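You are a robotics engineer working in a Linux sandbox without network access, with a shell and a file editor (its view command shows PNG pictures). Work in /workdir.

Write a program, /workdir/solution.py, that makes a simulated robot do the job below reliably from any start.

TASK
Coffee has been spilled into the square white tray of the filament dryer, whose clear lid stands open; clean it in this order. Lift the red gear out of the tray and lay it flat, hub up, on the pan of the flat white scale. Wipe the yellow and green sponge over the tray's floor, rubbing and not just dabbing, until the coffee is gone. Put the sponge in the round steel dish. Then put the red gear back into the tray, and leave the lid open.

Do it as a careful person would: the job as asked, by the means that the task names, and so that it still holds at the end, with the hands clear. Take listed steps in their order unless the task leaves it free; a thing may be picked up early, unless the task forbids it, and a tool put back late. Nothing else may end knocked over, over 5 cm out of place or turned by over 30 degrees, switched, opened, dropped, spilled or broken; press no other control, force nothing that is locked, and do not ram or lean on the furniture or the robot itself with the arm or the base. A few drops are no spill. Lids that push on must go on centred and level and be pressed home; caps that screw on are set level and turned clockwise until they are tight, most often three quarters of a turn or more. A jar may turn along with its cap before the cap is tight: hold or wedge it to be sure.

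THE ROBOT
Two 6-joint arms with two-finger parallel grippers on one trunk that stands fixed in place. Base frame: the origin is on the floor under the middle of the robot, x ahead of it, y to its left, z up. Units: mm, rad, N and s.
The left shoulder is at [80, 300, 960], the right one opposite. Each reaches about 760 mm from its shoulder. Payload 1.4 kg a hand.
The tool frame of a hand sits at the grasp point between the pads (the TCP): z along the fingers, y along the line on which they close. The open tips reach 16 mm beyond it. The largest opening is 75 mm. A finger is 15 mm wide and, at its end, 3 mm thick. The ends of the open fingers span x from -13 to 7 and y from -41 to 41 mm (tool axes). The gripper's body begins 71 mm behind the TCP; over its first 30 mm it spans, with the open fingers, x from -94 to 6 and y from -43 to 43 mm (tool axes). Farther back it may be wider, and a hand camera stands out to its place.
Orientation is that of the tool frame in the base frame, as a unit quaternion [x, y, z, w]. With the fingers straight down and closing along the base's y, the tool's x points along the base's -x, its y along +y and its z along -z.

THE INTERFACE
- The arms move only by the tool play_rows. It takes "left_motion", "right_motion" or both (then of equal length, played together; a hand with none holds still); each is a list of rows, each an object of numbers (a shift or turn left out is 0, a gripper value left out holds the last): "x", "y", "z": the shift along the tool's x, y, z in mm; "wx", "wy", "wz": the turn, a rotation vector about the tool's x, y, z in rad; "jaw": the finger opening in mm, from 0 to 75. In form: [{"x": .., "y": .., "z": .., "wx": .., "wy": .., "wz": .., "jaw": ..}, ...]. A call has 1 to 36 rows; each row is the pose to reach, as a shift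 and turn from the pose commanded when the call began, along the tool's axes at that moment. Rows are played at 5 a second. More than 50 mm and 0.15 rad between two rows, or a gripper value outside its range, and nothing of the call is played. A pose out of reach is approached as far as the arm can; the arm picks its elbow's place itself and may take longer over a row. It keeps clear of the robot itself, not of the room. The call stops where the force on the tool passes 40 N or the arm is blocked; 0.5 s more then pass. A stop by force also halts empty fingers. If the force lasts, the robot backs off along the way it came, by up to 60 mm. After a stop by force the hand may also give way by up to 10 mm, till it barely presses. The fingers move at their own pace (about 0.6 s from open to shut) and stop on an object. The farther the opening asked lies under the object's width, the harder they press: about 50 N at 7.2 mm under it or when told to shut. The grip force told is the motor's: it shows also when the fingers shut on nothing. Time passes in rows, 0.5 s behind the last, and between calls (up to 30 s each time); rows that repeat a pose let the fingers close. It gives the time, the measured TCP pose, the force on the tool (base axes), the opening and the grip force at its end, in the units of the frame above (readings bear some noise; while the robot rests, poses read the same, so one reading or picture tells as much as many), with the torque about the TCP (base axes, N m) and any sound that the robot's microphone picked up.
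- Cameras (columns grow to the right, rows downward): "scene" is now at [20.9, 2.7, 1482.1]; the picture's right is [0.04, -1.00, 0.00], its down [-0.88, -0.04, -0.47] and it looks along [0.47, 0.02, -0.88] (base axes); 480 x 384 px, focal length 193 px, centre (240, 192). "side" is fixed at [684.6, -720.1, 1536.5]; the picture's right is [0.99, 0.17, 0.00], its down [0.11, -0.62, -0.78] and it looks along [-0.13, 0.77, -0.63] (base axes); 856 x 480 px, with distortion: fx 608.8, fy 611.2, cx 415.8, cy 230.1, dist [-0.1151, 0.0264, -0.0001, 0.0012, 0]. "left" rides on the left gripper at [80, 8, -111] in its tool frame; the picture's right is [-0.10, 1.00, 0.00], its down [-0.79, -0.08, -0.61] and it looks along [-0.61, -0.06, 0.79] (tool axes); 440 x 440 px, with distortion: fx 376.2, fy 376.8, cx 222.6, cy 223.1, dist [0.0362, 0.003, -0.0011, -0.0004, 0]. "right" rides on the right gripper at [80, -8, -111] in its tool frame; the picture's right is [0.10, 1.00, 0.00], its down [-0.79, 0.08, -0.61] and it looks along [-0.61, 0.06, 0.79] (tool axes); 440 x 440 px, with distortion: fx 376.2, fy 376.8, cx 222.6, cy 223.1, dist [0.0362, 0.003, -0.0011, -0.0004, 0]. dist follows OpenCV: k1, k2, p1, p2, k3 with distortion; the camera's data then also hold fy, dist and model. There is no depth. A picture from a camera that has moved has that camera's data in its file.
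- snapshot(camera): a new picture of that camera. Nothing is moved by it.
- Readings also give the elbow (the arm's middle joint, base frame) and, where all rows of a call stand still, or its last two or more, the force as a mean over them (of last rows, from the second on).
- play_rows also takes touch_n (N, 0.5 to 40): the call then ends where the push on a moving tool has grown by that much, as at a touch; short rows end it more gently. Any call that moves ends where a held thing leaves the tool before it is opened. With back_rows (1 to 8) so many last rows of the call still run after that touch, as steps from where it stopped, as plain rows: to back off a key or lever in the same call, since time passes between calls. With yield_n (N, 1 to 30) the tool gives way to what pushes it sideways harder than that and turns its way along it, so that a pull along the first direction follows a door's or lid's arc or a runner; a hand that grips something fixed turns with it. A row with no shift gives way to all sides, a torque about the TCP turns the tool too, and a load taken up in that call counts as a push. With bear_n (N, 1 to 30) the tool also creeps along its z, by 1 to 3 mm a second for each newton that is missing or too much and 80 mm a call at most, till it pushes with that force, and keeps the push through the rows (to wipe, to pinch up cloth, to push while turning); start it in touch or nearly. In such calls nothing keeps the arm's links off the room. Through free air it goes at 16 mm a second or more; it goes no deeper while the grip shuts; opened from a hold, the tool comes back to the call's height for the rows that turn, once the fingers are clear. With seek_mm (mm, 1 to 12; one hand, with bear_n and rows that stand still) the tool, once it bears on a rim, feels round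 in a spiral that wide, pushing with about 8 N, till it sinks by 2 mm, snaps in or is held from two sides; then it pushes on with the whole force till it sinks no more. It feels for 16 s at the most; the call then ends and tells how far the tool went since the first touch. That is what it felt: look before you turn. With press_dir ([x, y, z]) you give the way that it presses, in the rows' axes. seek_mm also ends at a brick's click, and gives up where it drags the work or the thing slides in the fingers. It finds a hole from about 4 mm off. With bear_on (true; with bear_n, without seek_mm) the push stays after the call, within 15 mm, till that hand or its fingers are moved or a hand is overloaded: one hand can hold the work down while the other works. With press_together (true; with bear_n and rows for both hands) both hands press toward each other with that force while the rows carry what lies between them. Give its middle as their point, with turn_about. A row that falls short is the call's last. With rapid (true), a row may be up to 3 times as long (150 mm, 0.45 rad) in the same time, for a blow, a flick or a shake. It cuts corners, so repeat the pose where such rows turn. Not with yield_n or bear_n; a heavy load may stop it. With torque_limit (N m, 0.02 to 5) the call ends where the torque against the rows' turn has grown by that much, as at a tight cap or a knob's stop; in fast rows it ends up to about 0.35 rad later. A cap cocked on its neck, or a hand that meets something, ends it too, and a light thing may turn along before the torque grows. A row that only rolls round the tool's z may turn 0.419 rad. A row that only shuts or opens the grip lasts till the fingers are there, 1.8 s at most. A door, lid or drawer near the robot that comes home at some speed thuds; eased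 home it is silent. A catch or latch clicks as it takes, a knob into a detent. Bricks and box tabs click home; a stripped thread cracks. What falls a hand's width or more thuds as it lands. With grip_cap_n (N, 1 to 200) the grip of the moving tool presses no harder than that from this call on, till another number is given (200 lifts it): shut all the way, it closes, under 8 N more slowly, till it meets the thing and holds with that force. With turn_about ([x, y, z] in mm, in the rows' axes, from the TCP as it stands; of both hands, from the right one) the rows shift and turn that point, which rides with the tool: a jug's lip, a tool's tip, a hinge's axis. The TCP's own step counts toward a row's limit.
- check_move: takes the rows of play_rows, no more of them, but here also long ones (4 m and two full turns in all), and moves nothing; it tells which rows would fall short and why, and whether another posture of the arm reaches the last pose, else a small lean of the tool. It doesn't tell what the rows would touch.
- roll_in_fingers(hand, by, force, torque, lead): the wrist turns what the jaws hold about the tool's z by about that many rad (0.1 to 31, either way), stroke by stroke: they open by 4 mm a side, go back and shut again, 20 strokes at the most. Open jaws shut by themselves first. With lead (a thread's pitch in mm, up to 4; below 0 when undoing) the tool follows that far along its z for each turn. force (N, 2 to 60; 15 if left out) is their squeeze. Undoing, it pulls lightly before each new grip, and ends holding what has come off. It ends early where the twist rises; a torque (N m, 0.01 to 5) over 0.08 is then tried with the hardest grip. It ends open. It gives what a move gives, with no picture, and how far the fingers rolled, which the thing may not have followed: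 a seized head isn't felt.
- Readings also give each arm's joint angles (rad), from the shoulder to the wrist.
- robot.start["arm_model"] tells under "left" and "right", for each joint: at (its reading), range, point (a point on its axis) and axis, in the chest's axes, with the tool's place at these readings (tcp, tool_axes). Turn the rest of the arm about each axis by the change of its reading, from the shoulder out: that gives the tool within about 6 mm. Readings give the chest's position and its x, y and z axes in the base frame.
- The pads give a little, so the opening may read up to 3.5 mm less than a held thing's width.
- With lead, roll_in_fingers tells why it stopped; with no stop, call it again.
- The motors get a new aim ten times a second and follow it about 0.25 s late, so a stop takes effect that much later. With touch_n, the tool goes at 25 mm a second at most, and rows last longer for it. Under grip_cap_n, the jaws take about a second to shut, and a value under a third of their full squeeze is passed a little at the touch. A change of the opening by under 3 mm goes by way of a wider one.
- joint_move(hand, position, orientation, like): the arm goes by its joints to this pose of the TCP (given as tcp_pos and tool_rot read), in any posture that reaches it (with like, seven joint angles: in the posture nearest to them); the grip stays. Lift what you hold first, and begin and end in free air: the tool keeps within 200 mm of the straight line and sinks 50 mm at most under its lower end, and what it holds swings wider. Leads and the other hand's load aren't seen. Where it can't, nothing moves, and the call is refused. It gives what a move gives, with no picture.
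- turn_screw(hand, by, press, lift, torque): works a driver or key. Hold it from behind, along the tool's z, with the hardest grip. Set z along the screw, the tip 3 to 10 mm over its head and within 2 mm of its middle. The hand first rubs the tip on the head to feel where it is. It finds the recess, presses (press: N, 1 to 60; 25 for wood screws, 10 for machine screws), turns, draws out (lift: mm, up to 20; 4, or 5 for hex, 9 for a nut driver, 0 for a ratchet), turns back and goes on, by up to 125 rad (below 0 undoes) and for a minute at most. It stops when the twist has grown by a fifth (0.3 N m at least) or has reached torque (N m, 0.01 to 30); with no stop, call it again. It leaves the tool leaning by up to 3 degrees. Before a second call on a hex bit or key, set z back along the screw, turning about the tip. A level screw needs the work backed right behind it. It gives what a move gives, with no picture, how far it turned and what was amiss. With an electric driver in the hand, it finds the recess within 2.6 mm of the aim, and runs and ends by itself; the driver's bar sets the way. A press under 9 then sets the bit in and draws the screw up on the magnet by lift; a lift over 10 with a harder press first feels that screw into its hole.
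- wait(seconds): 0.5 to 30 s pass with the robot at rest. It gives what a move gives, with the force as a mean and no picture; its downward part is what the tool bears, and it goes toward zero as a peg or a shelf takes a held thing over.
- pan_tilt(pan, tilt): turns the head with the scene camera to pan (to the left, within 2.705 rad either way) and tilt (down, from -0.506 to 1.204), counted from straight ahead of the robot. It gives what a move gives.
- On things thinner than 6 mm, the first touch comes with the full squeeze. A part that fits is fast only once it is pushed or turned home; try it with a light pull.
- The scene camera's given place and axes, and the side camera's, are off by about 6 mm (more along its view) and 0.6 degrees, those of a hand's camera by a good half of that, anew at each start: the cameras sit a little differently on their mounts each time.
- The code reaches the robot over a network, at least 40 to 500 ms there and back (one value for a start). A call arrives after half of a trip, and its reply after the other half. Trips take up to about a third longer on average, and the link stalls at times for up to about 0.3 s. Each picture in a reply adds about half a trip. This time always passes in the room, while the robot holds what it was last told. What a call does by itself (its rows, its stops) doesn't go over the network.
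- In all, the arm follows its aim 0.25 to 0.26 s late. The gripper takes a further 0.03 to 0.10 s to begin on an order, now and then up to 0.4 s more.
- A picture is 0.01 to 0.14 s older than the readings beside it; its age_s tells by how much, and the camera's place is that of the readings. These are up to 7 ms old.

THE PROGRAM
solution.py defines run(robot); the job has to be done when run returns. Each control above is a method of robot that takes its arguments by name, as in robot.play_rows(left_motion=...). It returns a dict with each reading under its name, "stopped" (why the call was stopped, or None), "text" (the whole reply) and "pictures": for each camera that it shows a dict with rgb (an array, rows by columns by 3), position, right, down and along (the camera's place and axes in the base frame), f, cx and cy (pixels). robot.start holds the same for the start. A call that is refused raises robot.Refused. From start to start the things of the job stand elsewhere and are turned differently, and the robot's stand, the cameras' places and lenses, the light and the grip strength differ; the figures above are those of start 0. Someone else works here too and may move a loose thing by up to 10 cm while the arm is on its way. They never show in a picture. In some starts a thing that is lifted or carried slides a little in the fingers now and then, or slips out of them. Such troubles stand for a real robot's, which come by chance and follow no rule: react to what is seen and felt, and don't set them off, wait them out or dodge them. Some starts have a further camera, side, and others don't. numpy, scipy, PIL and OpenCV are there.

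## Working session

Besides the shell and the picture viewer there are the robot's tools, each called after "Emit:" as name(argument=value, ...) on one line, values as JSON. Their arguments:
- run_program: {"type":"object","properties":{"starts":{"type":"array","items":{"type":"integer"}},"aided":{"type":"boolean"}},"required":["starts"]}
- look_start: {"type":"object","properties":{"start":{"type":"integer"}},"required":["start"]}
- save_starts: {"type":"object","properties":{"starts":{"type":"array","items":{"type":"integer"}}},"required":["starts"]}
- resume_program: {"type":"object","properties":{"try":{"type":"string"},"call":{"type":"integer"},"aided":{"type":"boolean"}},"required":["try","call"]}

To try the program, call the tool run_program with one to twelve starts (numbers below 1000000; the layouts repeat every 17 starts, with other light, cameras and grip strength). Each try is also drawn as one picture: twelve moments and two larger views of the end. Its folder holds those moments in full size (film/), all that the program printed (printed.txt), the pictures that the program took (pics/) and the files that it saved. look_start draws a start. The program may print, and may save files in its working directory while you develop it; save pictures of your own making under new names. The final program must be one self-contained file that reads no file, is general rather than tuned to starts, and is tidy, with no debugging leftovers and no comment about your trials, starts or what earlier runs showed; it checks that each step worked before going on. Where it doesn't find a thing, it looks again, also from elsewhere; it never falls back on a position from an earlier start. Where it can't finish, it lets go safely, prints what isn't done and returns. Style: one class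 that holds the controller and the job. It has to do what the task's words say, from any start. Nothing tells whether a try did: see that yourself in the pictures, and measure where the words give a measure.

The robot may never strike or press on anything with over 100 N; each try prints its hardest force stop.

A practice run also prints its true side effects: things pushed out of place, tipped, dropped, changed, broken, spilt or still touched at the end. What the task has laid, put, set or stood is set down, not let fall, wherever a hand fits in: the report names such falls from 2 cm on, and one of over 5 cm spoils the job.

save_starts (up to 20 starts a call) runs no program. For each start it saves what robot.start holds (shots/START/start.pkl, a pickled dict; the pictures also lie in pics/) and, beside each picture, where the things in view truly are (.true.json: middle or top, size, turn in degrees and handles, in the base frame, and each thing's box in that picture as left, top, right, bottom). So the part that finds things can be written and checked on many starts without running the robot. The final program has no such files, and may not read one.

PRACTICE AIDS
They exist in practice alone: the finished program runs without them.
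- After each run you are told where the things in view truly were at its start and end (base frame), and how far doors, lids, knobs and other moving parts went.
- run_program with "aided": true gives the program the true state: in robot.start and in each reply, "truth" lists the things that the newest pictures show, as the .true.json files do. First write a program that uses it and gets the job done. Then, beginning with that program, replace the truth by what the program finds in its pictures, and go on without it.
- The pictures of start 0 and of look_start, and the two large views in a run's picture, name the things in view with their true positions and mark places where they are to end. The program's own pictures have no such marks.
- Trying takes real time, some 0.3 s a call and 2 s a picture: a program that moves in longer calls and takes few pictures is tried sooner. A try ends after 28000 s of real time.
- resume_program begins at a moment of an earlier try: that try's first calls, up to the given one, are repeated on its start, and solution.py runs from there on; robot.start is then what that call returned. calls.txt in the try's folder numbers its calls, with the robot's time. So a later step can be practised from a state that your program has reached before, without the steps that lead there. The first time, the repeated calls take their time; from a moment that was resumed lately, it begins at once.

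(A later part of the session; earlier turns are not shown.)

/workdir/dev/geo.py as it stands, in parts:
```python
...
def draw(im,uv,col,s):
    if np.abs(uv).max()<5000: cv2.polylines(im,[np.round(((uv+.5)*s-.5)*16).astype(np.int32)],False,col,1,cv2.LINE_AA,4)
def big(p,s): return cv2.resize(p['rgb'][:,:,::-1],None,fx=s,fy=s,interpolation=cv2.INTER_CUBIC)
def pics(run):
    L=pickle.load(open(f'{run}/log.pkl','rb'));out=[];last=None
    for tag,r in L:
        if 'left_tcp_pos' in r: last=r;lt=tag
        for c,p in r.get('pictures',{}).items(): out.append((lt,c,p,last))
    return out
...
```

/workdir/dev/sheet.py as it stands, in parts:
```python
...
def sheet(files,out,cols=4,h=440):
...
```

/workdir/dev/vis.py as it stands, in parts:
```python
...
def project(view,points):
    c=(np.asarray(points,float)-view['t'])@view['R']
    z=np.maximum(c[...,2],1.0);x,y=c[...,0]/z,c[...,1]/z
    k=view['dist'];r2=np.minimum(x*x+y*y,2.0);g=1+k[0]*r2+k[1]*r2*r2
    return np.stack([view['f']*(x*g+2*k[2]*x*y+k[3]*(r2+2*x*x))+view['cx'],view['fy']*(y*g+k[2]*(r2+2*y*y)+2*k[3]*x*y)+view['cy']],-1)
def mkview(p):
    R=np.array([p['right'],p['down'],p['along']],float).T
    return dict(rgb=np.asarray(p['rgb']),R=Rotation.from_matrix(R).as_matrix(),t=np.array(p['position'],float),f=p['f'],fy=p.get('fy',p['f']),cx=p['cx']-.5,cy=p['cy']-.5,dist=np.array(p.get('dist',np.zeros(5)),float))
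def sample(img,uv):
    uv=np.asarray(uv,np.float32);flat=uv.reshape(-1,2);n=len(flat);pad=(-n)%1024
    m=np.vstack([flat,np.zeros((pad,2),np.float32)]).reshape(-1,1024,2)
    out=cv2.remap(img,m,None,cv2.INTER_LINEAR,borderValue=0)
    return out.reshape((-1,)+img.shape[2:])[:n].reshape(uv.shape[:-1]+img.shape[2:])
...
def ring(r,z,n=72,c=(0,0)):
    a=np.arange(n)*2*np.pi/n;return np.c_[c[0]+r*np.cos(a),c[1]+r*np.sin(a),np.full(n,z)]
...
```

```bash
cd /workdir; cat dev/vis.py; cat dev/t1.py; cat dev/t5.py; cat dev/sheet.py
```

```text
import numpy as np, cv2
from scipy.spatial.transform import Rotation
from scipy.optimize import least_squares
UP=np.array([0.,0,1])
def rot(v): return Rotation.from_rotvec(v).as_matrix()
def yawm(a): return rot([0,0,np.radians(a)])
def project(view,points):
    c=(np.asarray(points,float)-view['t'])@view['R']
    z=np.maximum(c[...,2],1.0);x,y=c[...,0]/z,c[...,1]/z
    k=view['dist'];r2=np.minimum(x*x+y*y,2.0);g=1+k[0]*r2+k[1]*r2*r2
    return np.stack([view['f']*(x*g+2*k[2]*x*y+k[3]*(r2+2*x*x))+view['cx'],view['fy']*(y*g+k[2]*(r2+2*y*y)+2*k[3]*x*y)+view['cy']],-1)
def mkview(p):
    R=np.array([p['right'],p['down'],p['along']],float).T
    return dict(rgb=np.asarray(p['rgb']),R=Rotation.from_matrix(R).as_matrix(),t=np.array(p['position'],float),f=p['f'],fy=p.get('fy',p['f']),cx=p['cx']-.5,cy=p['cy']-.5,dist=np.array(p.get('dist',np.zeros(5)),float))
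def sample(img,uv):
    uv=np.asarray(uv,np.float32);flat=uv.reshape(-1,2);n=len(flat);pad=(-n)%1024
    m=np.vstack([flat,np.zeros((pad,2),np.float32)]).reshape(-1,1024,2)
    out=cv2.remap(img,m,None,cv2.INTER_LINEAR,borderValue=0)
    return out.reshape((-1,)+img.shape[2:])[:n].reshape(uv.shape[:-1]+img.shape[2:])
def edge_maps(feature,free,sigma):
    g=cv2.GaussianBlur(feature.astype(np.float32),(0,0),sigma)
    gy,gx=np.gradient(g)
    hxx=cv2.Sobel(g,-1,2,0,ksize=1);hyy=cv2.Sobel(g,-1,0,2,ksize=1);hxy=np.gradient(gx,axis=0)
    f=free[...,None].astype(np.float32)
    return np.dstack([gx,gy])*sigma*f,np.dstack([hxx,2*hxy,hyy])*sigma**2*f
def response(maps,uv,n,line):
    """uv: N x K x 2"""
    out=np.zeros(uv.shape[:2],np.float32)
    if (~line).any(): out[~line]=np.einsum('nkc,nc->nk',sample(maps[0],uv[~line]),n[~line])
    if line.any():
        m=n[line];out[line]=np.einsum('nkc,nc->nk',sample(maps[1],uv[line]),np.c_[m[:,0]**2,m[:,0]*m[:,1],m[:,1]**2])
    return out
def seg(a,b,step):
    a,b=np.array(a,float),np.array(b,float);L=np.linalg.norm(b-a);n=max(2,int(L/step))
    return np.c_[a+np.outer((np.arange(n)+.5)/n,b-a),np.tile((b-a)/L,(n,1))]
G=dict(out=94.,inn=90.5,rim=36.,pitch=10.55,y0=-68,y1=68,x0=0)
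def tray_model(eye,G=G):
    """rows: point, tangent (bright side on its left seen from above), is-dark-line"""
    rows=[]
    for k in range(14):
        x=(k-6.5)*G['pitch']+G['x0'];s=seg([x,G['y0'],0],[x,G['y1'],0],11)
        over=s[:,:3]+(eye-s[:,:3])*G['rim']/eye[2]
        s=s[np.abs(over[:,:2]).max(1)<G['inn']-3]
        rows.append(np.c_[s,np.ones(len(s))])
    for a in (0,90,180,270):
        M=yawm(a);out=M[:,0]
        s=seg(M@[G['inn'],80,G['rim']],M@[G['inn'],-80,G['rim']],6);rows.append(np.c_[s,np.zeros(len(s))])
        if eye@out<G['out']:
            s=seg(M@[G['out'],-80,G['rim']],M@[G['out'],80,G['rim']],6);rows.append(np.c_[s,np.zeros(len(s))])
    return np.vstack(rows)
def place(view,model,R,t):
    P=model[:,:3]@R.T+t;uv=project(view,P);d=project(view,P+model[:,3:6]@R.T)-uv
    d/=np.linalg.norm(d,axis=1,keepdims=True)+1e-9
    return uv,np.c_[d[:,1],-d[:,0]]
def refine(view,maps,free,shape,R,t,R0,t0,sig,spans,level=.02):
    """shape(eye)->model ; prior (R0,t0) with sig (3 rot, 3 trans)"""
    for span in spans:
        model=shape((view['t']-t)@R);uv,n=place(view,model,R,t)
        ok=sample(free,uv)>.9
        if ok.sum()<20: return R,t,0.,0
        model,uv,n=model[ok],uv[ok],n[ok];line=model[:,6]>0
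        off=np.arange(-span,span+.01,.5)
        r=response(maps,uv[:,None]+off[None,:,None]*n[:,None],n,line)
        peak=(r[:,1:-1]>=r[:,:-2])&(r[:,1:-1]>r[:,2:])
        w=np.where(peak,np.tanh(r[:,1:-1]/(2*level))*np.exp(-(off[1:-1]/span)**2),0)
        k=w.argmax(1);i=np.arange(len(k));a,b,c=r[i,k],r[i,k+1],r[i,k+2]
        d=off[k+1]+.25*(a-c)/np.minimum(a-2*b+c,-1e-9)
        good=(w[i,k]>0)&(b>level/2);wt=np.where(good,np.tanh(b/(2*level)),0);d=np.where(good,d,0)
        P=model[:,:3]@R.T
        J=np.stack([((project(view,P+t+(np.cross(e,P)*1e-3 if j<3 else e*.1))-uv)*n).sum(1)/(1e-3 if j<3 else .1) for j,e in enumerate(np.vstack([np.eye(3)]*2))],1)
        prior=np.r_[Rotation.from_matrix(R0@R.T).as_rotvec(),t0-t];x=np.zeros(6)
        for _ in range(4):
            W=wt/(1+((d-J@x)/max(.6,span/4))**2)**2/max(1,span/2)**2
            x=np.linalg.solve(J.T@(W[:,None]*J)+np.diag(1/sig**2),J.T@(W*d)+prior/sig**2)
        R,t=rot(x[:3])@R,t+x[3:]
    hit=wt*np.exp(-((d-J@x)/1.0)**2)
    return R,t,hit.sum(),len(hit)
def free_mask(view):
    g=cv2.GaussianBlur(view['rgb'].astype(np.float32),(0,0),1).min(2)
    dark=cv2.morphologyEx((g<.45*np.percentile(g,92)).astype(np.uint8),cv2.MORPH_OPEN,np.ones((9,9),np.uint8))
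    dark[[0,-1]]=1;dark[:,[0,-1]]=1
    return (1-cv2.dilate(dark,np.ones((7,7),np.uint8))).astype(np.float32)
def search(view,feature,free,shape,R0,t0,sig,reach=70,keep=10,level=.02):
    coarse,fine=edge_maps(feature,free,2.0),edge_maps(feature,free,1.2)
    g=np.arange(-reach,reach+1,2.5);shifts=np.stack(np.meshgrid(g,g),-1).reshape(-1,2)
    model=shape((view['t']-t0)@R0);uv,n=place(view,model,R0,t0)
    line=model[:,6]>0
    r=np.tanh(response(coarse,uv[:,None]+shifts[None],n,line)/(2*level))
    s=(np.maximum(r[~line],0).sum(0)+.3*np.abs(r[line]).sum(0)).reshape(len(g),-1).astype(np.float32)
    top=np.flatnonzero(s>=cv2.dilate(s,np.ones((3,3),np.uint8)));top=top[np.argsort(-s.ravel()[top])][:keep]
    depth=(t0-view['t'])@view['R'][:,2];best=[]
    steps=lambda eye:(lambda m:m[m[:,6]==0])(shape(eye))
    for sh in [np.zeros(2)]+list(shifts[top]):
        t=t0+view['R'][:,:2]@sh*depth/view['f']
        R,t,_,_=refine(view,coarse,free,steps,R0,t,R0,t0,sig,(14,10,7,5),level)
        best.append(refine(view,fine,free,shape,R,t,R0,t0,sig,(5,4,3,3,2),level))
    best.sort(key=lambda b:-b[2]);R,t=best[0][:2]
    if line.any():
        for sgn in(-1,1): best.append(refine(view,fine,free,shape,R,t+sgn*G['pitch']*R[:,0],R0,t0,sig,(6,5,4,3,3,2),level))
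    best.sort(key=lambda b:-b[2])
    return refine(view,fine,free,shape,*best[0][:2],R0,t0,sig,(2,2,2),level)
def logi(view): return np.log(view['rgb'].astype(np.float32)[...,:2].mean(2)+12)
G.update(out=94.2,rim=36.3)
def refine(view,maps,free,shape,pose,prior,spans,level=.02):
    R,t=pose;R0,t0,pivot,sig=prior
    for span in spans:
        model=shape((view['t']-t)@R);uv,n=place(view,model,R,t)
        ok=sample(free,uv)>.9
        if ok.sum()<20: return (R,t),0.,1
        model,uv,n=model[ok],uv[ok],n[ok];line=model[:,6]>0
        off=np.linspace(-span,span,int(min(4*span,20))+1)
        r=response(maps,uv[:,None]+off[None,:,None]*n[:,None],n,line)
        peak=(r[:,1:-1]>=r[:,:-2])&(r[:,1:-1]>r[:,2:])
        w=np.where(peak,np.tanh(r[:,1:-1]/(2*level))*np.exp(-(off[1:-1]/span)**2),0)
        k=w.argmax(1);i=np.arange(len(k));a,b,c=r[i,k],r[i,k+1],r[i,k+2]
        good=(w[i,k]>0)&(b>level/3);wt=np.where(good,np.tanh(b/(1.5*level)),0)
        d=np.where(good,off[k+1]+(off[1]-off[0])/2*(a-c)/np.minimum(a-2*b+c,-1e-9),0)
        P=model[:,:3]@R.T+t;E=np.eye(3)[:,None]
        G3=((project(view,P+.1*E)-uv)*n).sum(2).T/.1
        at=t+R@R0.T@(pivot-t0)
        J=np.c_[np.cross(P-at,G3),G3]
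        pull=np.r_[Rotation.from_matrix(R0@R.T).as_rotvec(),pivot-at];x=np.zeros(6)
        for _ in range(4):
            W=wt/(1+((d-J@x)/max(.8,span/3))**2)**2/max(1,span/2)**2
            x=np.linalg.solve(J.T@(W[:,None]*J)+np.diag(1/sig**2),J.T@(W*d)+pull/sig**2)
        R,t=rot(x[:3])@R,at+x[3:]+rot(x[:3])@(t-at)
    hit=wt*np.exp(-(d-J@x)**2)
    return (R,t),hit.sum()-.3*len(hit)-.5*np.sum((pull/sig)**2),hit.mean()
def search(view,feature,free,shape,prior,reach=66,keep=3,level=.02):
    R0,t0,pivot,sig=prior
    coarse,fine=edge_maps(feature,free,2.2),edge_maps(feature,free,1.2)
    g=np.arange(-reach,reach+1,3);shifts=np.stack(np.meshgrid(g,g),-1).reshape(-1,2)
    sight=t0-view['t'];cands=[(R0,t0)]
    steps=lambda eye:(lambda m:m[m[:,6]==0])(shape(eye))
    for roll in(-.05,0,.05):
      for far in(-.06,0,.06):
        R,t=rot(roll*sight/np.linalg.norm(sight))@R0,t0+far*sight
        model=shape((view['t']-t)@R)[::2];uv,n=place(view,model,R,t);line=model[:,6]>0
        r=np.tanh(response(coarse,uv[:,None]+shifts[None],n,line)/(2*level))
        s=(np.maximum(r[~line],0).sum(0)+.5*np.abs(r[line]).sum(0)).reshape(len(g),-1).astype(np.float32)
        top=np.flatnonzero(s>=cv2.dilate(s,np.ones((3,3),np.uint8)))
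        for sh in shifts[top[np.argsort(-s.ravel()[top])][:keep]]:
            cands.append((R,t+view['R'][:,:2]@sh*((t-view['t'])@view['R'][:,2])/view['f']))
    best=[]
    for pose in cands:
        pose=refine(view,coarse,free,steps,pose,prior,(10,7,5),level)[0]
        best.append(refine(view,fine,free,shape,pose,prior,(5,4,3,2),level))
    R,t=max(best,key=lambda b:b[1])[0]
    for d in ([1,0,0],[-1,0,0],[0,1,0],[0,-1,0],[0,0,0]):
        best.append(refine(view,fine,free,shape,(R,t+R@d*G['pitch']),prior,(8,6,5,4,3,2),level))
    return refine(view,fine,free,shape,max(best,key=lambda b:b[1])[0],prior,(3,2,2),level)
STEP,LINE,END=0,1,2
def tray_model(eye,G=G):
    rows=[]
    for k in range(14):
        x=(k-6.5)*G['pitch'];s=seg([x,-66,0],[x,66,0],14)
        rows+=[np.c_[s,np.full(len(s),LINE)]]+[[[x,e*G['end'],0,0,e,0,END]] for e in(-1,1,-1,1)]
    floor=np.vstack(rows);over=floor[:,:3]+(eye-floor[:,:3])*G['rim']/eye[2]
    rows=[floor[np.abs(over[:,:2]).max(1)<G['inn']-2]]
    for a in (0,90,180,270):
        M=yawm(a);out=M[:,0]
        s=seg(M@[G['inn'],82,G['rim']],M@[G['inn'],-82,G['rim']],6);rows.append(np.c_[s,np.zeros(len(s))])
        if eye@out<G['out']:
            s=seg(M@[G['out'],-82,G['rim']],M@[G['out'],82,G['rim']],6);rows.append(np.c_[s,np.zeros(len(s))])
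    return np.vstack(rows)
G['end']=70.
def place(view,model,R,t):
    P=model[:,:3]@R.T+t;uv=project(view,P);d=project(view,P+model[:,3:6]@R.T)-uv
    d/=np.linalg.norm(d,axis=1,keepdims=True)+1e-9
    return uv,np.where(model[:,6:]==END,d,np.c_[d[:,1],-d[:,0]])
def refine(view,maps,free,shape,pose,prior,spans,level=.02):
    R,t=pose;R0,t0,pivot,sig=prior
    for span in spans:
        model=shape((view['t']-t)@R);uv,n=place(view,model,R,t)
        ok=sample(free,uv)>.9
        if ok.sum()<20: return (R,t),-1e3,0
        model,uv,n=model[ok],uv[ok],n[ok];line=model[:,6]==LINE
        off=np.linspace(-span,span,int(min(4*span,30))+1)
        r=response(maps,uv[:,None]+off[None,:,None]*n[:,None],n,line)
        peak=(r[:,1:-1]>=r[:,:-2])&(r[:,1:-1]>r[:,2:])
        w=np.where(peak,np.tanh(r[:,1:-1]/(3*level))*np.exp(-(off[1:-1]/span)**2),0)
        k=w.argmax(1);i=np.arange(len(k));a,b,c=r[i,k],r[i,k+1],r[i,k+2]
        good=(w[i,k]>0)&(b>level/3);wt=np.where(good,np.tanh(b/(1.5*level)),0)
        d=np.where(good,off[k+1]+(off[1]-off[0])/2*(a-c)/np.minimum(a-2*b+c,-1e-9),0)
        P=model[:,:3]@R.T+t;E=np.eye(3)[:,None]
        G3=((project(view,P+.1*E)-uv)*n).sum(2).T/.1
        at=t+R@R0.T@(pivot-t0)
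        J=np.c_[np.cross(P-at,G3),G3]
        pull=np.r_[Rotation.from_matrix(R0@R.T).as_rotvec(),pivot-at];x=np.zeros(6)
        for _ in range(4):
            W=wt/(1+((d-J@x)/max(1.,span/2))**2)**2/max(1,span/4)**2
            x=np.linalg.solve(J.T@(W[:,None]*J)+np.diag(1/sig**2),J.T@(W*d)+pull/sig**2)
        R,t=rot(x[:3])@R,at+x[3:]+rot(x[:3])@(t-at)
    hit=wt*np.exp(-((d-J@x)/1.2)**2)
    return (R,t),hit.sum()-.3*len(hit)-.5*np.sum((pull/sig)**2),hit.mean()
def search(view,feature,free,shape,prior,reach=66,keep=3,level=.02):
    R0,t0,pivot,sig=prior
    coarse,fine=edge_maps(feature,free,2.2),edge_maps(feature,free,1.3)
    g=np.arange(-reach,reach+1,3);shifts=np.stack(np.meshgrid(g,g),-1).reshape(-1,2)
    sight=t0-view['t'];cands=[(R0,t0)]
    for roll in(-.05,0,.05):
      for far in(-.06,0,.06):
        R,t=rot(roll*sight/np.linalg.norm(sight))@R0,t0+far*sight
        model=shape((view['t']-t)@R)[::2];uv,n=place(view,model,R,t);line=model[:,6]==LINE
        r=np.tanh(response(coarse,uv[:,None]+shifts[None],n,line)/(2*level))
        s=(np.maximum(r[~line],0).sum(0)+.5*np.abs(r[line]).sum(0)).reshape(len(g),-1).astype(np.float32)
        top=np.flatnonzero(s>=cv2.dilate(s,np.ones((3,3),np.uint8)))
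        for sh in shifts[top[np.argsort(-s.ravel()[top])][:keep]]:
            cands.append((R,t+view['R'][:,:2]@sh*((t-view['t'])@view['R'][:,2])/view['f']))
    spans=(16,16,12,8,5,3,2)
    best=[refine(view,fine,free,shape,pose,prior,spans,level) for pose in cands]
    for _ in range(2):
        R,t=max(best,key=lambda b:b[1])[0]
        for d in ([1,0,0],[-1,0,0],[0,1,0],[0,-1,0],[0,0,0]):
            best.append(refine(view,fine,free,shape,(R,t+R@d*G['pitch']),prior,spans,level))
    return refine(view,fine,free,shape,max(best,key=lambda b:b[1])[0],prior,(3,2,2),level)
def hsv(view):
    h=cv2.cvtColor(cv2.GaussianBlur(view['rgb'].astype(np.float32),(0,0),.6)/255,cv2.COLOR_RGB2HSV)
    return h[...,0],h[...,1],h[...,2]
def red(view):
    h,s,v=hsv(view);return ((h<14)|(h>335))&(s>.45)&(v>.12)
def spongy(view):
    h,s,v=hsv(view);return (h>38)&(h<165)&(s>.3)&(v>.1)
def sights(view,uv):
    K=np.array([[view['f'],0,view['cx']],[0,view['fy'],view['cy']],[0,0,1]])
    n=cv2.undistortPoints(np.array(uv,float).reshape(-1,1,2),K,view['dist']).reshape(-1,2)
    return np.c_[n,np.ones(len(n))]
def ring(r,z,n=72,c=(0,0)):
    a=np.arange(n)*2*np.pi/n;return np.c_[c[0]+r*np.cos(a),c[1]+r*np.sin(a),np.full(n,z)]
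def gearpts(r=28.5,h=10,hub=8,top=18): return np.vstack([ring(r,0),ring(r,h),ring(hub,top,24)])
def spongepts(l=90,w=60,h=32,r=8,z0=0): return np.vstack([ring(r,z,24,(i*(l/2-r),j*(w/2-r))) for i in(-1,1) for j in(-1,1) for z in(z0,h)])
A=np.arange(72)*np.pi/36;DIRS=np.c_[np.cos(A),np.sin(A)]
def fingers(view):
    h,s,v=hsv(view)
    dark=cv2.morphologyEx(((v<.5*np.percentile(v,90))&(s<.35)).astype(np.uint8),cv2.MORPH_OPEN,np.ones((5,5),np.uint8))
    n,lab=cv2.connectedComponents(dark);return np.isin(lab,np.setdiff1d(lab[-5],[0]))
def support(view,blob,hidden):
    c=max(cv2.findContours(blob.astype(np.uint8),cv2.RETR_EXTERNAL,cv2.CHAIN_APPROX_NONE)[0],key=len)[:,0]
    d=sights(view,c)[:,:2]@DIRS.T*view['f'];k=d.argmax(0)
    h=hidden.astype(np.uint8);h[[0,-1]]=1;h[:,[0,-1]]=1;h=cv2.dilate(h,np.ones((7,7),np.uint8))
    return d.max(0)+.4,h[c[k,1],c[k,0]]==0
def sil(view,pts,R,t):
    c=(pts@R.T+t-view['t'])@view['R'];return ((c[:,:2]/c[:,2:])@DIRS.T).max(0)*view['f']
def fit_sil(view,sup,ok,pts,R0,t0,sig):
    x=np.zeros(6);sig=np.array(sig,float)
    res=lambda x:(sil(view,pts,rot(x[:3])@R0,t0+x[3:])-sup)[ok]
    for soft in (30,20,12,8,5,3,2,1.5,1.2,1.2):
        r=res(x);J=np.stack([(res(x+e)-r)/e.sum() for e in np.diag([1e-4]*3+[.02]*3)],1)
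        W=1/(1+(r/np.where(r>0,soft,3*soft))**2)**2
        x=x-np.linalg.solve(J.T@(W[:,None]*J)+np.diag(1/sig**2),J.T@(W*r)+x/sig**2)
    return rot(x[:3])@R0,t0+x[3:],res(x)
def biggest(m):
    n,lab,st,_=cv2.connectedComponentsWithStats(cv2.morphologyEx(m.astype(np.uint8),cv2.MORPH_OPEN,np.ones((2,2),np.uint8),anchor=(0,0)) if 0 else m.astype(np.uint8));return lab==1+st[1:,4].argmax()
import sys,time;sys.path.insert(0,'dev')
from geo import pics,truth,draw,big;from sheet import sheet
from vis import *
import pickle
np.set_printoptions(precision=1,suppress=True,floatmode='fixed',sign=' ')
ims=[];res={}
for s in range(101,113):
    T=truth(s);d=np.array(T['dryer chamber']['top']);out=[]
    for tag,c,p,r in pics(f'runs/003_start{s}'):
        if tag not in('trayL','gear70','gear45','trayR','trayR2') or c=='scene': continue
        v=mkview(p);t0=time.time();free=free_mask(v);tcp=np.array(r[c+'_tcp_pos'])
        (R,t),sc,n=search(v,logi(v),free,tray_model,(yawm(-45),d,tcp,np.array([.05]*3+[8]*3)))
        dR=yawm(-45)@R.T;Rt=Rotation.from_quat(r[c+'_tool_rot']).as_matrix()
        dt=dR@(tcp-t)+d-tcp;w=np.degrees(Rotation.from_matrix(dR).as_rotvec())
        out.append(f'{n:.2f} '+' '.join('%.0f'%x for x in dt)+' /'+' '.join('%.1f'%x for x in w@Rt))
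        res[s,tag]=(R,t,sc,n,dt,w,w@Rt,dt@Rt)
    print(s,' | '.join(out))
print(time.time()-t0)
pickle.dump(res,open('v/tray.pkl','wb'))
import sys,time;sys.path.insert(0,'dev')
from geo import pics,truth,draw,big;from sheet import sheet
from vis import *
import pickle
res=pickle.load(open('v/tray.pkl','rb'));ims=[]
f=lambda a:' '.join('%.1f'%x for x in a)
SP=[]
for s in range(101,113):
    out=[];T=truth(s);tips=[]
    for tag,c,p,r in pics(f'runs/003_start{s}'):
        v=mkview(p)
        if tag in('trayL','gear70','gear45') and c!='scene':
            R,t=res[s,tag][:2];b=biggest(red(v));sup,ok=support(v,b,fingers(v))
            d=sights(v,np.argwhere(b)[:,::-1].mean(0))[0]@v['R'].T;g=v['t']+d*((t+R[:,2]*8-v['t'])@R[:,2])/(d@R[:,2])-8*R[:,2]
            Rg,tg,e=fit_sil(v,sup,ok,gearpts(),R,g,[.002]*3+[20]*3)
            out.append(f((tg-t)@R)+' (%d)'%(np.abs(e)<1.5).sum())
        if tag.startswith('sponge') and c!='scene':
            w,dt=res[s,'trayR'][6],res[s,'trayR'][4];tcp=np.array(r['right_tcp_pos']);Rt=Rotation.from_quat(r['right_tool_rot']).as_matrix()
            dR=rot(Rt@np.radians(w));v['R']=dR@v['R'];v['t']=tcp+dt+dR@(v['t']-tcp)
            cs=np.array(T['sponge']['corners'])[:,:2];e=max([cs[1]-cs[0],cs[2]-cs[1]],key=np.linalg.norm)
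            c0=np.r_[T['sponge']['centre'][:2],760];b=biggest(spongy(v));sup,ok=support(v,b,fingers(v))
            SP.append((v,sup,ok,yawm(np.degrees(np.arctan2(e[1],e[0]))),c0))
            if tag=='spongeLo' and s<109:
                im=big(p,1);cv2.drawContours(im,cv2.findContours(b.astype(np.uint8),0,1)[0],-1,(255,0,255));ims.append((str(s),im[:260,70:370]))
    print(s,' | '.join(out))
def allres(x):
    o=[]
    for i,(v,sup,ok,R,c) in enumerate(SP):
        y=x[4+6*i:10+6*i];o+=[(sil(v,spongepts(*x[:4]),rot(y[:3])@R,c+y[3:])-sup)[ok],y/[.015,.015,.015,4,4,4]]
    return np.concatenate(o)
q=least_squares(allres,np.r_[90,60,32,8,np.zeros(6*len(SP))],loss='soft_l1',max_nfev=15,x_scale=np.r_[1,1,1,1,[.01,.01,.01,1,1,1]*len(SP)])
print(q.x[:4],np.median(np.abs(q.fun)))
for v,sup,ok,R,c in SP[:12]:
    Rs,ts,e=fit_sil(v,sup,ok,spongepts(*q.x[:4]),R,c,[.05]*3+[20]*3);print(f(ts-c),'/',f(np.degrees(Rotation.from_matrix(Rs@R.T).as_rotvec())),(np.abs(e)<1.5).sum(),len(e))
sheet(ims,'v/a.png',4,330)
import sys,cv2,numpy as np,glob,os
def sheet(files,out,cols=4,h=440):
    ims=[]
    for f in files:
        im=cv2.imread(f) if isinstance(f,str) else f[1]
        name=os.path.basename(f) if isinstance(f,str) else f[0]
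        im=cv2.resize(im,(int(im.shape[1]*h/im.shape[0]),h),interpolation=cv2.INTER_CUBIC if h>im.shape[0] else cv2.INTER_AREA)
        cv2.putText(im,name,(4,16),0,.5,(0,0,0),3);cv2.putText(im,name,(4,16),0,.5,(0,255,255),1);ims.append(im)
    w=max(i.shape[1] for i in ims)
    ims=[np.pad(i,((0,0),(0,w-i.shape[1]),(0,0))) for i in ims]
    while len(ims)%cols: ims.append(ims[0]*0)
    cv2.imwrite(out,np.vstack([np.hstack(ims[i:i+cols]) for i in range(0,len(ims),cols)]))
if __name__=='__main__':
    sheet(sys.argv[4:],sys.argv[1],int(sys.argv[2]),int(sys.argv[3]))
```

```bash
cd /workdir; cat solution.py; cat shots/0/pics/000_scene.true.json; nproc; free -g
```

```text
import numpy as np, pickle, time
from scipy.spatial.transform import Rotation as Rot
def tool(psi,th,roll=0):
    D=np.diag([-1.,1,-1])
    return (Rot.from_euler('z',psi,degrees=True)*Rot.from_euler('x',roll,degrees=True)*Rot.from_euler('y',-th,degrees=True)).as_matrix()@D
class B:
    def __init__(s,robot):
        s.r=robot;s.last=robot.start;s.log=[('start',robot.start)]
        s.cmd={h:s.pose(h) for h in('left','right')}
    def pose(s,h):
        return np.array(s.last[h+'_tcp_pos'],float),Rot.from_quat(s.last[h+'_tool_rot']).as_matrix()
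    def call(s,name,tag='',**k):
        t=time.time()
        rep=getattr(s.r,name)(**k)
        if 'left_tcp_pos' in rep: s.last=rep
        s.log.append((tag or name,rep));s.dt=time.time()-t
        return rep
    def go(s,h,p,R,jaw=None,step=25,rstep=.1,tag='',hold=1,**k):
        p0,R0=s.cmd[h];p=np.array(p,float)
        d=R0.T@(p-p0);w=Rot.from_matrix(R0.T@R).as_rotvec()
        n=int(max(1,np.ceil(np.linalg.norm(d)/step),np.ceil(np.linalg.norm(w)/rstep)))
        rows=[]
        for i in list(range(1,n+1))+[n]*hold:
            f=i/n;row=dict(zip(('x','y','z','wx','wy','wz'),map(float,np.r_[d*f,w*f])))
            if jaw is not None: row['jaw']=jaw
            rows.append(row)
        rep=s.call('play_rows',tag,**{h+'_motion':rows},**k)
        s.cmd[h]=(p,R);pm,Rm=s.pose(h)
        print(tag,h,'t',rep['time_s'],'n',n,'err',np.round(pm-p,1),np.degrees(Rot.from_matrix(Rm@R.T).as_rotvec()).round(1),'F',rep[h+'_ft_force'],'open',rep[h+'_opening'],rep[h+'_grip_force'],'stop',rep['stopped'],list(rep.get('pictures',{})),'%.1fs'%s.dt)
        return rep
    def snap(s,c,tag=''):
        rep=s.call('snapshot',tag or c,camera=c);return rep
    def save(s):
        pickle.dump(s.log,open('log.pkl','wb'))
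L1,L2,L3,L4,OFF=264.0,252.2,74.0,166.4,43.7
def ik(hand,p,R):
    base=np.array([60.,300 if hand=='left' else -300,960])
    C=p-L4*R[:,2]-OFF*R[:,0]-base
    az=np.arctan2(C[1],C[0]);u=np.array([np.cos(az),np.sin(az),0]);n=np.array([-u[1],u[0],0])
    z=R[:,2];yaw=np.arcsin(z@n);d=z-(z@n)*n;d/=np.linalg.norm(d)
    W=C-L3*d;r=W@u-20;h=W[2];D=np.hypot(r,h)
    a5=np.cross(d,n)
    roll=np.arctan2(np.cross(a5,-R[:,0])@z,a5@-R[:,0])
    if D>=L1+L2: return dict(slack=L1+L2-D,yaw=np.degrees(yaw),roll=np.degrees(roll),pitch=None)
    e1=np.arctan2(h,r)+np.arccos((L1**2+D*D-L2**2)/(2*L1*D))
    e2=np.arctan2(h,r)-np.arccos((L2**2+D*D-L1**2)/(2*L2*D))
    e3=np.arctan2(d[2],d@u)
    return dict(slack=L1+L2-D,yaw=np.degrees(yaw),roll=np.degrees(roll),pitch=np.degrees(e2-e3),e1=np.degrees(e1),e2=np.degrees(e2))
def tilt(h,p,psi,lo=0,slack=12):
    for th in range(lo,80):
        k=ik(h,np.array(p,float),tool(psi,th))
        if k['slack']>slack and k['pitch']<98: return th
    return 80
def run(robot):
    b=B(robot)
    try:
        b.call('pan_tilt',pan=0.0,tilt=0.95)
        b.go('left',[290,320,960],tool(0,0),tag='parkL',step=40)
        b.go('right',[320,-340,950],tool(0,0),tag='parkR',step=40)
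        T={t['name']:t for t in b.snap('scene')['truth']}
        g=np.array(T['printed gear']['centre']);d=np.array(T['dryer chamber']['top']);sc=np.array(T['parts scale pan']['top'])
        sp=np.array(T['sponge']['centre']);c=np.array(T['sponge']['corners'])[:,:2];dish=np.array(T['marble dish']['centre'])
        e=max([c[1]-c[0],c[2]-c[1]],key=np.linalg.norm);a=np.degrees(np.arctan2(e[1],e[0]))
        rad=np.degrees(np.arctan2(sp[1]+300,sp[0]-60));a=(a-rad+90)%180-90+rad
        def look(h,p,psi,tag,lo=0,**k):
            th=tilt(h,p,psi,lo);b.go(h,p,tool(psi,th),tag=f'{tag}',step=40,rstep=.14,**k);b.snap(h);print('  th',th)
        u=lambda a:np.array([np.cos(np.radians(a)),np.sin(np.radians(a)),0])
        look('left',sc+[0,0,130],-45,'scale')
        look('left',(d+g)/2-70*u(-45)+[0,0,130],-45,'trayL')
        th=tilt('left',g+[0,0,70],-45,15)
        look('left',g+[0,0,70]-30*u(-45),-45,'gear70',th,jaw=75)
        look('left',g+[0,0,45],-45,'gear45',th,jaw=40)
        b.go('left',g+[-100,80,150],tool(-45,15),tag='out',step=40,jaw=75)
        b.go('left',[290,320,960],tool(0,0),tag='parkL',step=40,rstep=.14)
        look('right',sp+[0,0,140]-70*u(a),a,'spongeHi',10)
        look('right',sp+[0,0,90]-80*u(a),a,'spongeLo',30)
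        look('right',sp+[0,0,150],20,'via',20)
        rd=np.degrees(np.arctan2(dish[1]+300,dish[0]-60))
        look('right',dish-150*u(rd)+[0,0,140],rd,'dish',10)
        look('right',d-110*u(45)+[0,0,130],45,'trayR',5)
        look('right',d-50*u(45)+[0,0,130],45,'trayR2',30)
        b.snap('scene')
    finally: b.save()
{"time_s": 0.0, "things": [{"name": "printed gear", "centre": [566.0, 134.0, 818.0], "size": [57.0, 57.0, 18.0], "yaw": -45.0, "tilt": 0, "foot_top_z": [809.0, 827.0], "box": [210, 148, 224, 160]}, {"name": "parts scale pan", "top": [391.0, 186.0, 778.0], "size": [146.0, 140.0], "yaw": -45.0}, {"name": "sponge", "centre": [573.0, -151.0, 776.0], "corners": [[613.0, -114.0, 763.0], [555.0, -100.0, 763.0], [533.0, -187.0, 777.0], [592.0, -201.0, 763.0]], "top_z": 792.0, "box": [268, 151, 292, 169]}, {"name": "marble dish", "centre": [770.0, -131.0, 781.0], "size": [150.0, 146.0, 42.0], "yaw": 38.0, "tilt": 0, "foot_top_z": [760.0, 802.0], "box": [259, 114, 290, 139]}, {"name": "dryer chamber", "top": [566.0, 71.0, 809.0], "size": [176.0, 176.0], "yaw": -45.0}, {"name": "printed bearing block", "centre": [396.0, 382.0, 771.0], "size": [100.0, 70.0, 22.0], "yaw": -45.0, "tilt": 0, "foot_top_z": [760.0, 782.0], "box": [141, 178, 171, 205]}, {"name": "parts scale", "centre": [378.0, 173.0, 769.0], "size": [170.0, 220.0, 18.0], "yaw": -45.0, "tilt": 0, "foot_top_z": [760.0, 778.0], "box": [174, 170, 235, 226]}, {"name": "print key", "centre": [519.0, 413.0, 790.0], "handles": [[518.0, 412.0, 790.0]], "moves": "slides", "axis": [0.71, 0.71, 0.0], "now": -0.0, "shut_open": [0.0, 2.0]}, {"name": "printer stop key", "centre": [544.0, 388.0, 790.0], "handles": [[543.0, 387.0, 790.0]], "moves": "slides", "axis": [0.71, 0.71, 0.0], "now": -0.0, "shut_open": [0.0, 2.0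]}, {"name": "parts scale tare button", "centre": [356.0, 74.0, 779.0], "handles": [[356.0, 74.0, 781.0]], "moves": "slides", "axis": [0.0, 0.0, -1.0], "now": -0.0, "shut_open": [0.0, 2.0]}, {"name": "build plate", "centre": [523.0, 523.0, 847.0], "size": [120.0, 120.0, 14.0], "yaw": -45.0, "tilt": 0, "foot_top_z": [840.0, 853.0], "box": [112, 141, 143, 171]}, {"name": "bed carriage", "centre": [523.0, 523.0, 836.0], "moves": "slides", "axis": [0.71, 0.71, 0.0], "now": 0.0, "shut_open": [0.0, 130.0], "box": [112, 139, 144, 174]}, {"name": "filament dryer switch", "centre": [447.0, 51.0, 785.0], "handles": [[445.0, 49.0, 784.0]], "moves": "turns", "axis": [-0.71, 0.71, 0.0], "pivot": [448.0, 52.0, 785.0], "now": -12.0, "shut_open": [-12.0, 12.0]}, {"name": "filament spool", "centre": [251.0, 534.0, 782.0], "size": [140.0, 140.0, 44.0], "yaw": -25.0, "tilt": 0, "foot_top_z": [760.0, 804.0], "box": [83, 209, 128, 239]}, {"name": "filament dryer", "centre": [566.0, 71.0, 802.0], "size": [190.0, 190.0, 85.0], "yaw": -45.0, "tilt": 0, "foot_top_z": [760.0, 845.0], "box": [200, 128, 262, 186]}, {"name": "filament dryer lid", "centre": [667.0, 172.0, 940.0], "handles": [[682.0, 187.0, 1043.0]], "moves": "turns", "axis": [-0.71, 0.71, 0.0], "pivot": [635.0, 140.0, 845.0], "now": 105.0, "shut_open": [0.0, 105.0], "box": [178, 82, 231, 145]}]}2
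               total        used        free      shared  buff/cache   available
Mem:               3           0           3           0           0           3
Swap:              0           0           0
```

View /workdir/start0/pics/000_side.png

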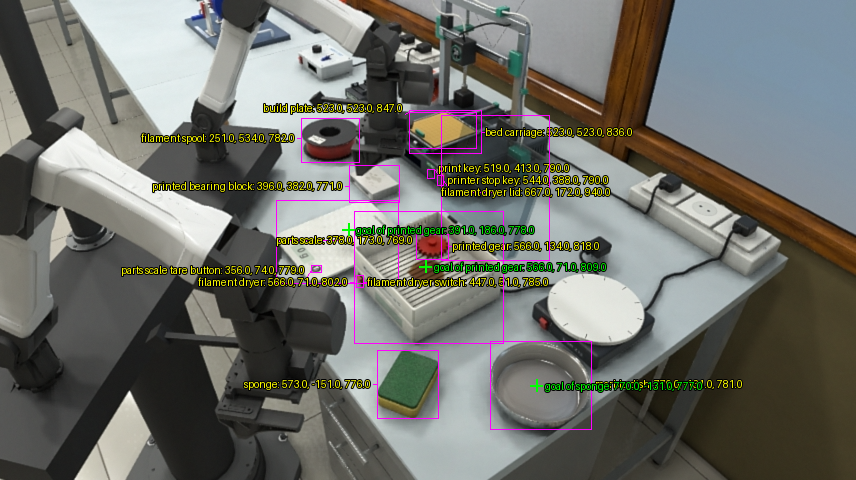

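```bash
cd /workdir; cat > dev/s1.py <<'E'
import sys;sys.path.insert(0,'dev')
from geo import *;from sheet import sheet
ims=[]
for s in range(101,107):
    for tag,c,p,r in pics(f'runs/003_start{s}'):
        if c=='scene' and tag=='parkR': ims.append((str(s),big(p,3)[180:900,330:1230]))
sheet(ims,'v/a.png',3,480)
E
python dev/s1.py
```

```text
(no output)
```

View /workdir/v/a.png

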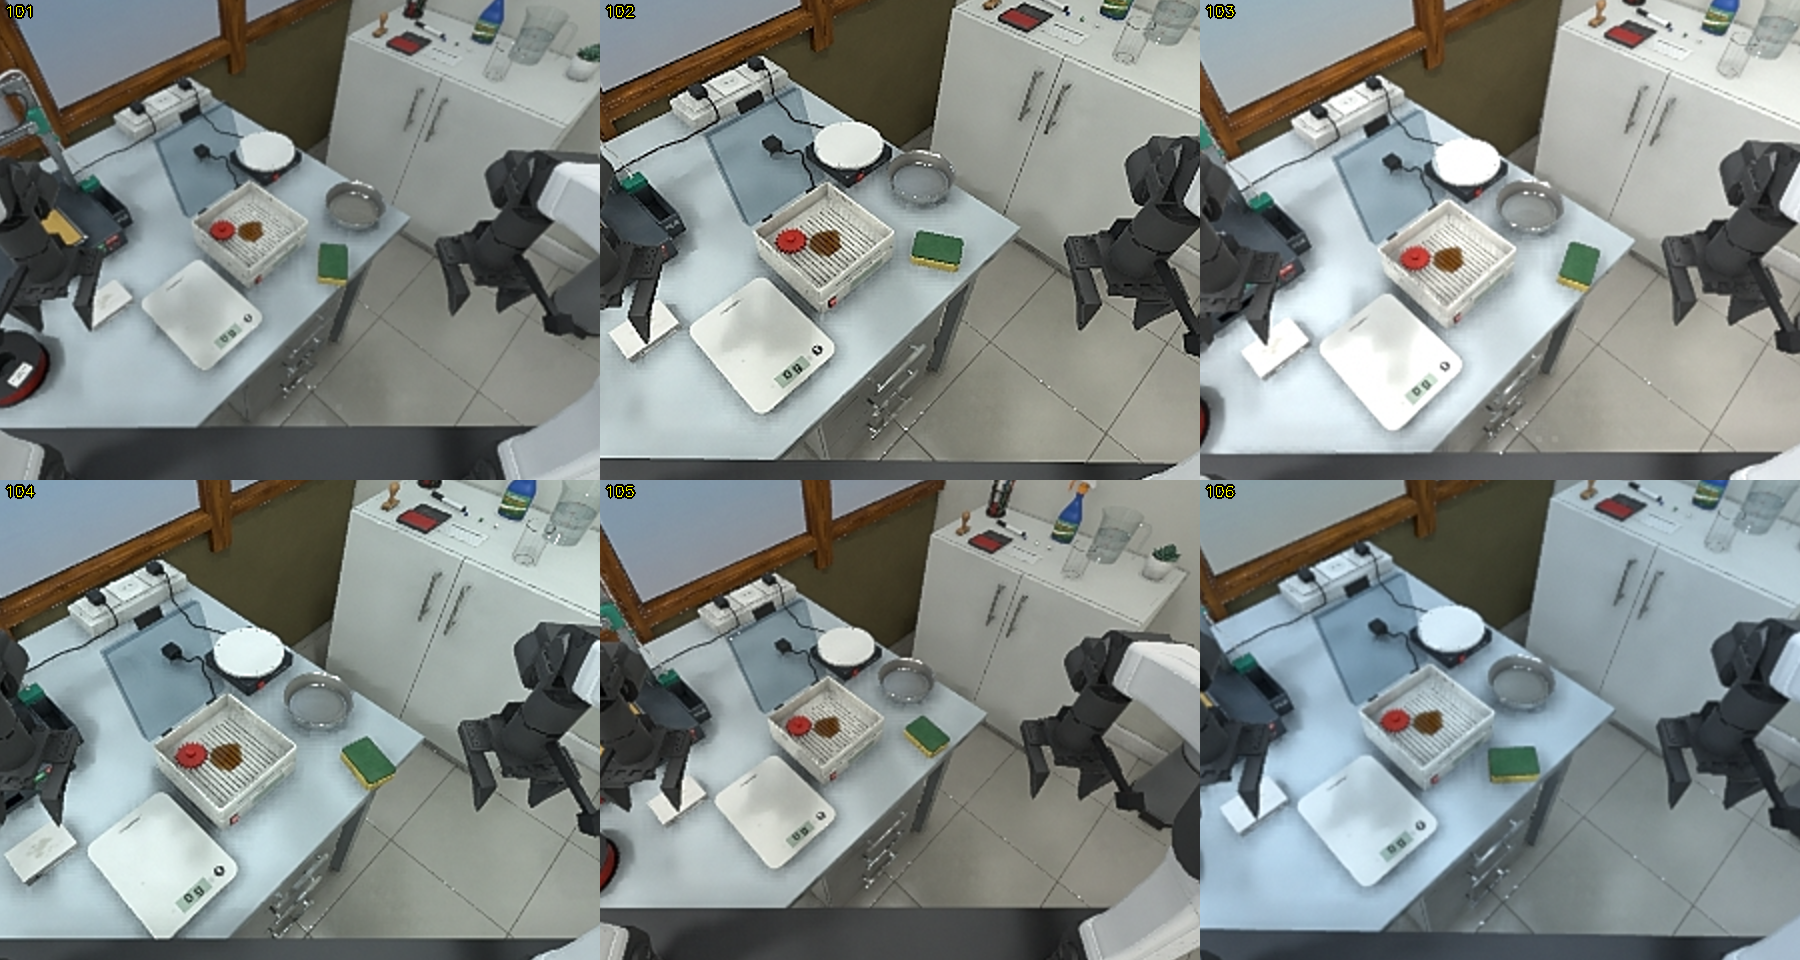

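```bash
cd /workdir; cat > dev/s2.py <<'E'
import sys;sys.path.insert(0,'dev')
from geo import pics,truth;from sheet import sheet
from vis import *
def plan(view,img,z,res=3):
    X,Y=np.meshgrid(np.arange(200,900,res),np.arange(-400,450,res),indexing='ij')
    return sample(img,project(view,np.dstack([X,Y,np.full(X.shape,z)])))[::-1,::-1]
ims=[]
for s in (101,103,106,109,111,112):
    for tag,c,p,r in pics(f'runs/003_start{s}'):
        if c=='scene' and tag=='parkR':
            v=mkview(p);L=np.log(v['rgb'].astype(np.float32)+8)
            o=plan(v,v['rgb'],790)[...,::-1]
            w=plan(v,L[...,0]-L[...,2],790);w=np.clip((w-np.median(w))*600+128,0,255).astype(np.uint8)
            ims+=[(str(s),o.copy()),('w',cv2.cvtColor(w,cv2.COLOR_GRAY2BGR))]
sheet(ims,'v/a.png',4,380)
E
python dev/s2.py
```

```text
(no output)
```

View /workdir/v/a.png

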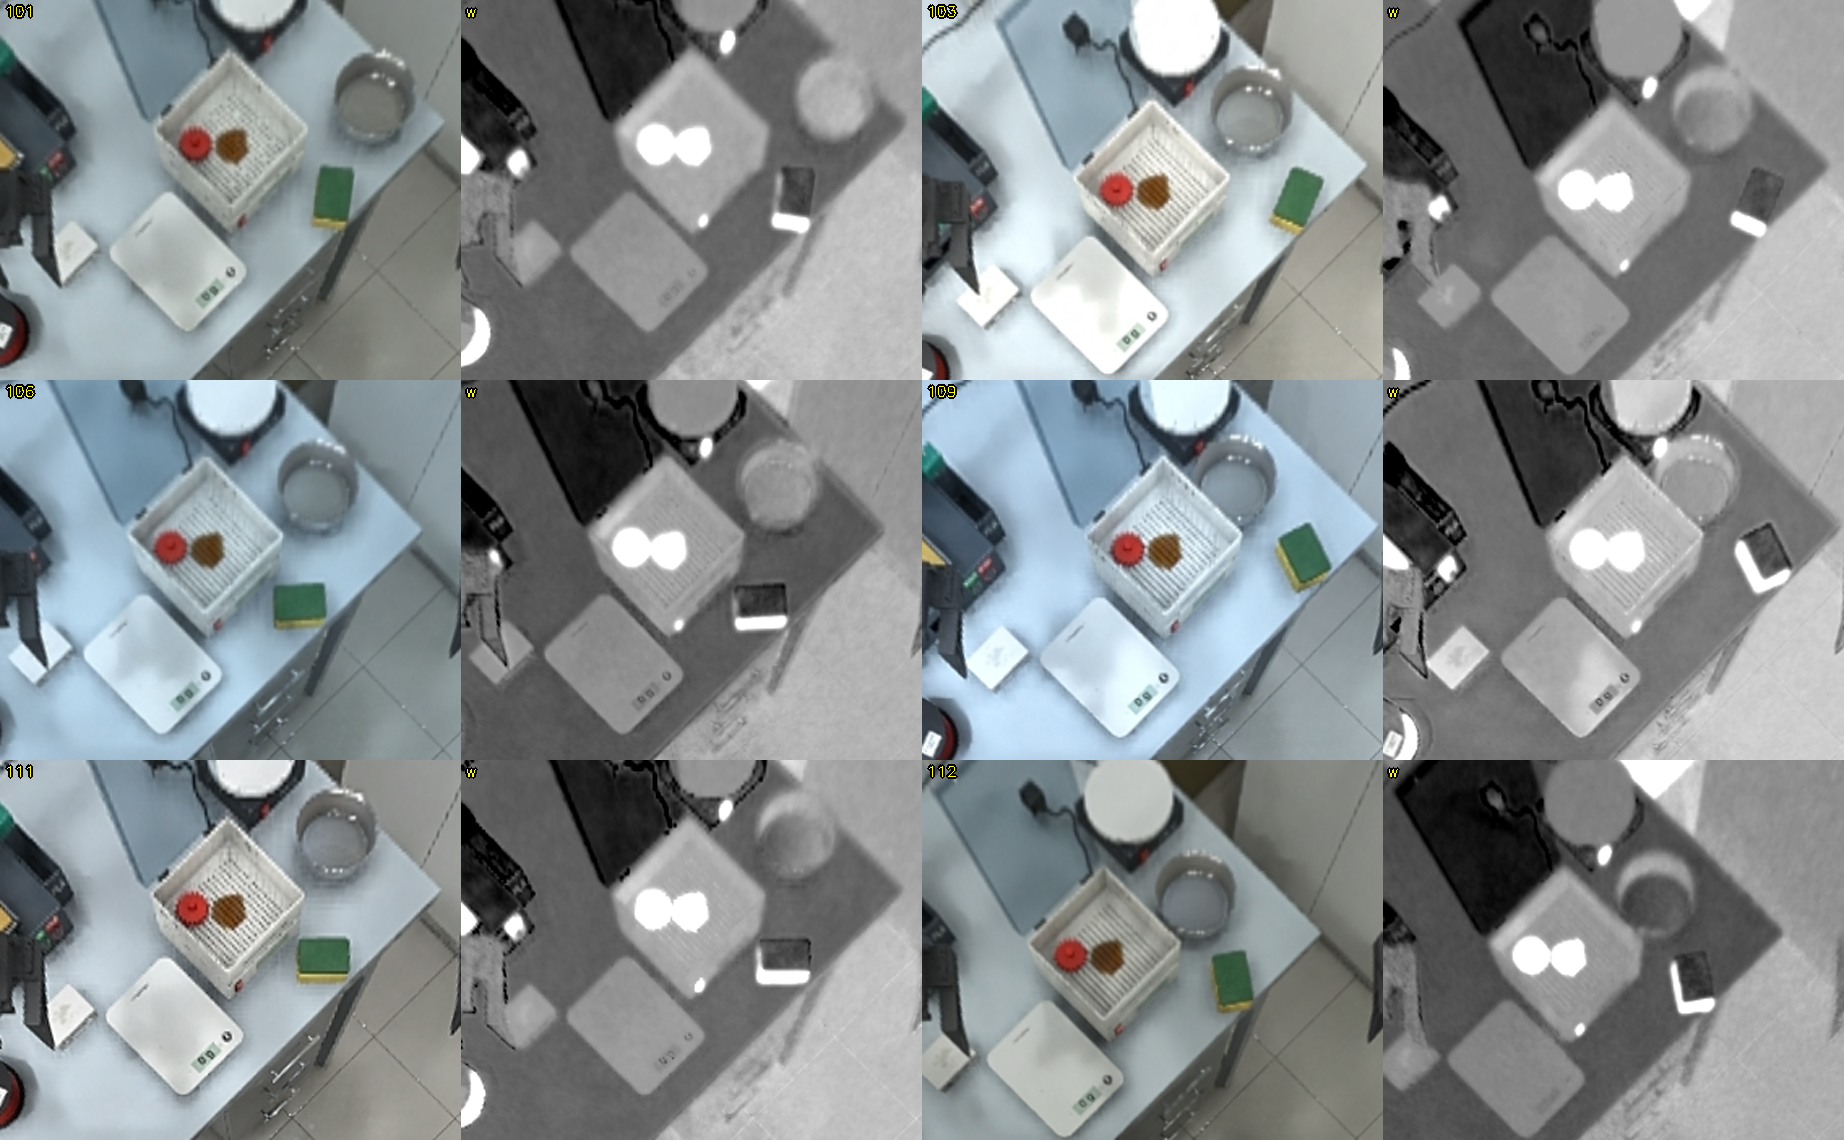

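```bash
cd /workdir; cat > dev/s3.py <<'E'
import sys;sys.path.insert(0,'dev')
from geo import pics,truth,big,draw;from sheet import sheet
from vis import *
import pickle
res=pickle.load(open('v/tray.pkl','rb'))
ims=[]
for s in (101,102,103):
    for tag,c,p,r in pics(f'runs/003_start{s}'):
        if tag in('trayL','gear70','gear45'):
            v=mkview(p);R,t=res[s,tag][:2];im=big(p,3)
            for rr,z in((28.5,0),(28.5,10),(8,18)): draw(im,project(v,ring(rr,z,c=(-45,45))@R.T+t),(0,255,0),3)
            c=project(v,R@[-45,45,8]+t)*3;x,y=int(np.clip(c[0]-300,0,720)),int(np.clip(c[1]-200,0,900))
            ims.append((f'{s}{tag}',im[y:y+400,x:x+600].copy()))
sheet(ims,'v/a.png',3,400)
E
python dev/s3.py
```

```text
(no output)
```

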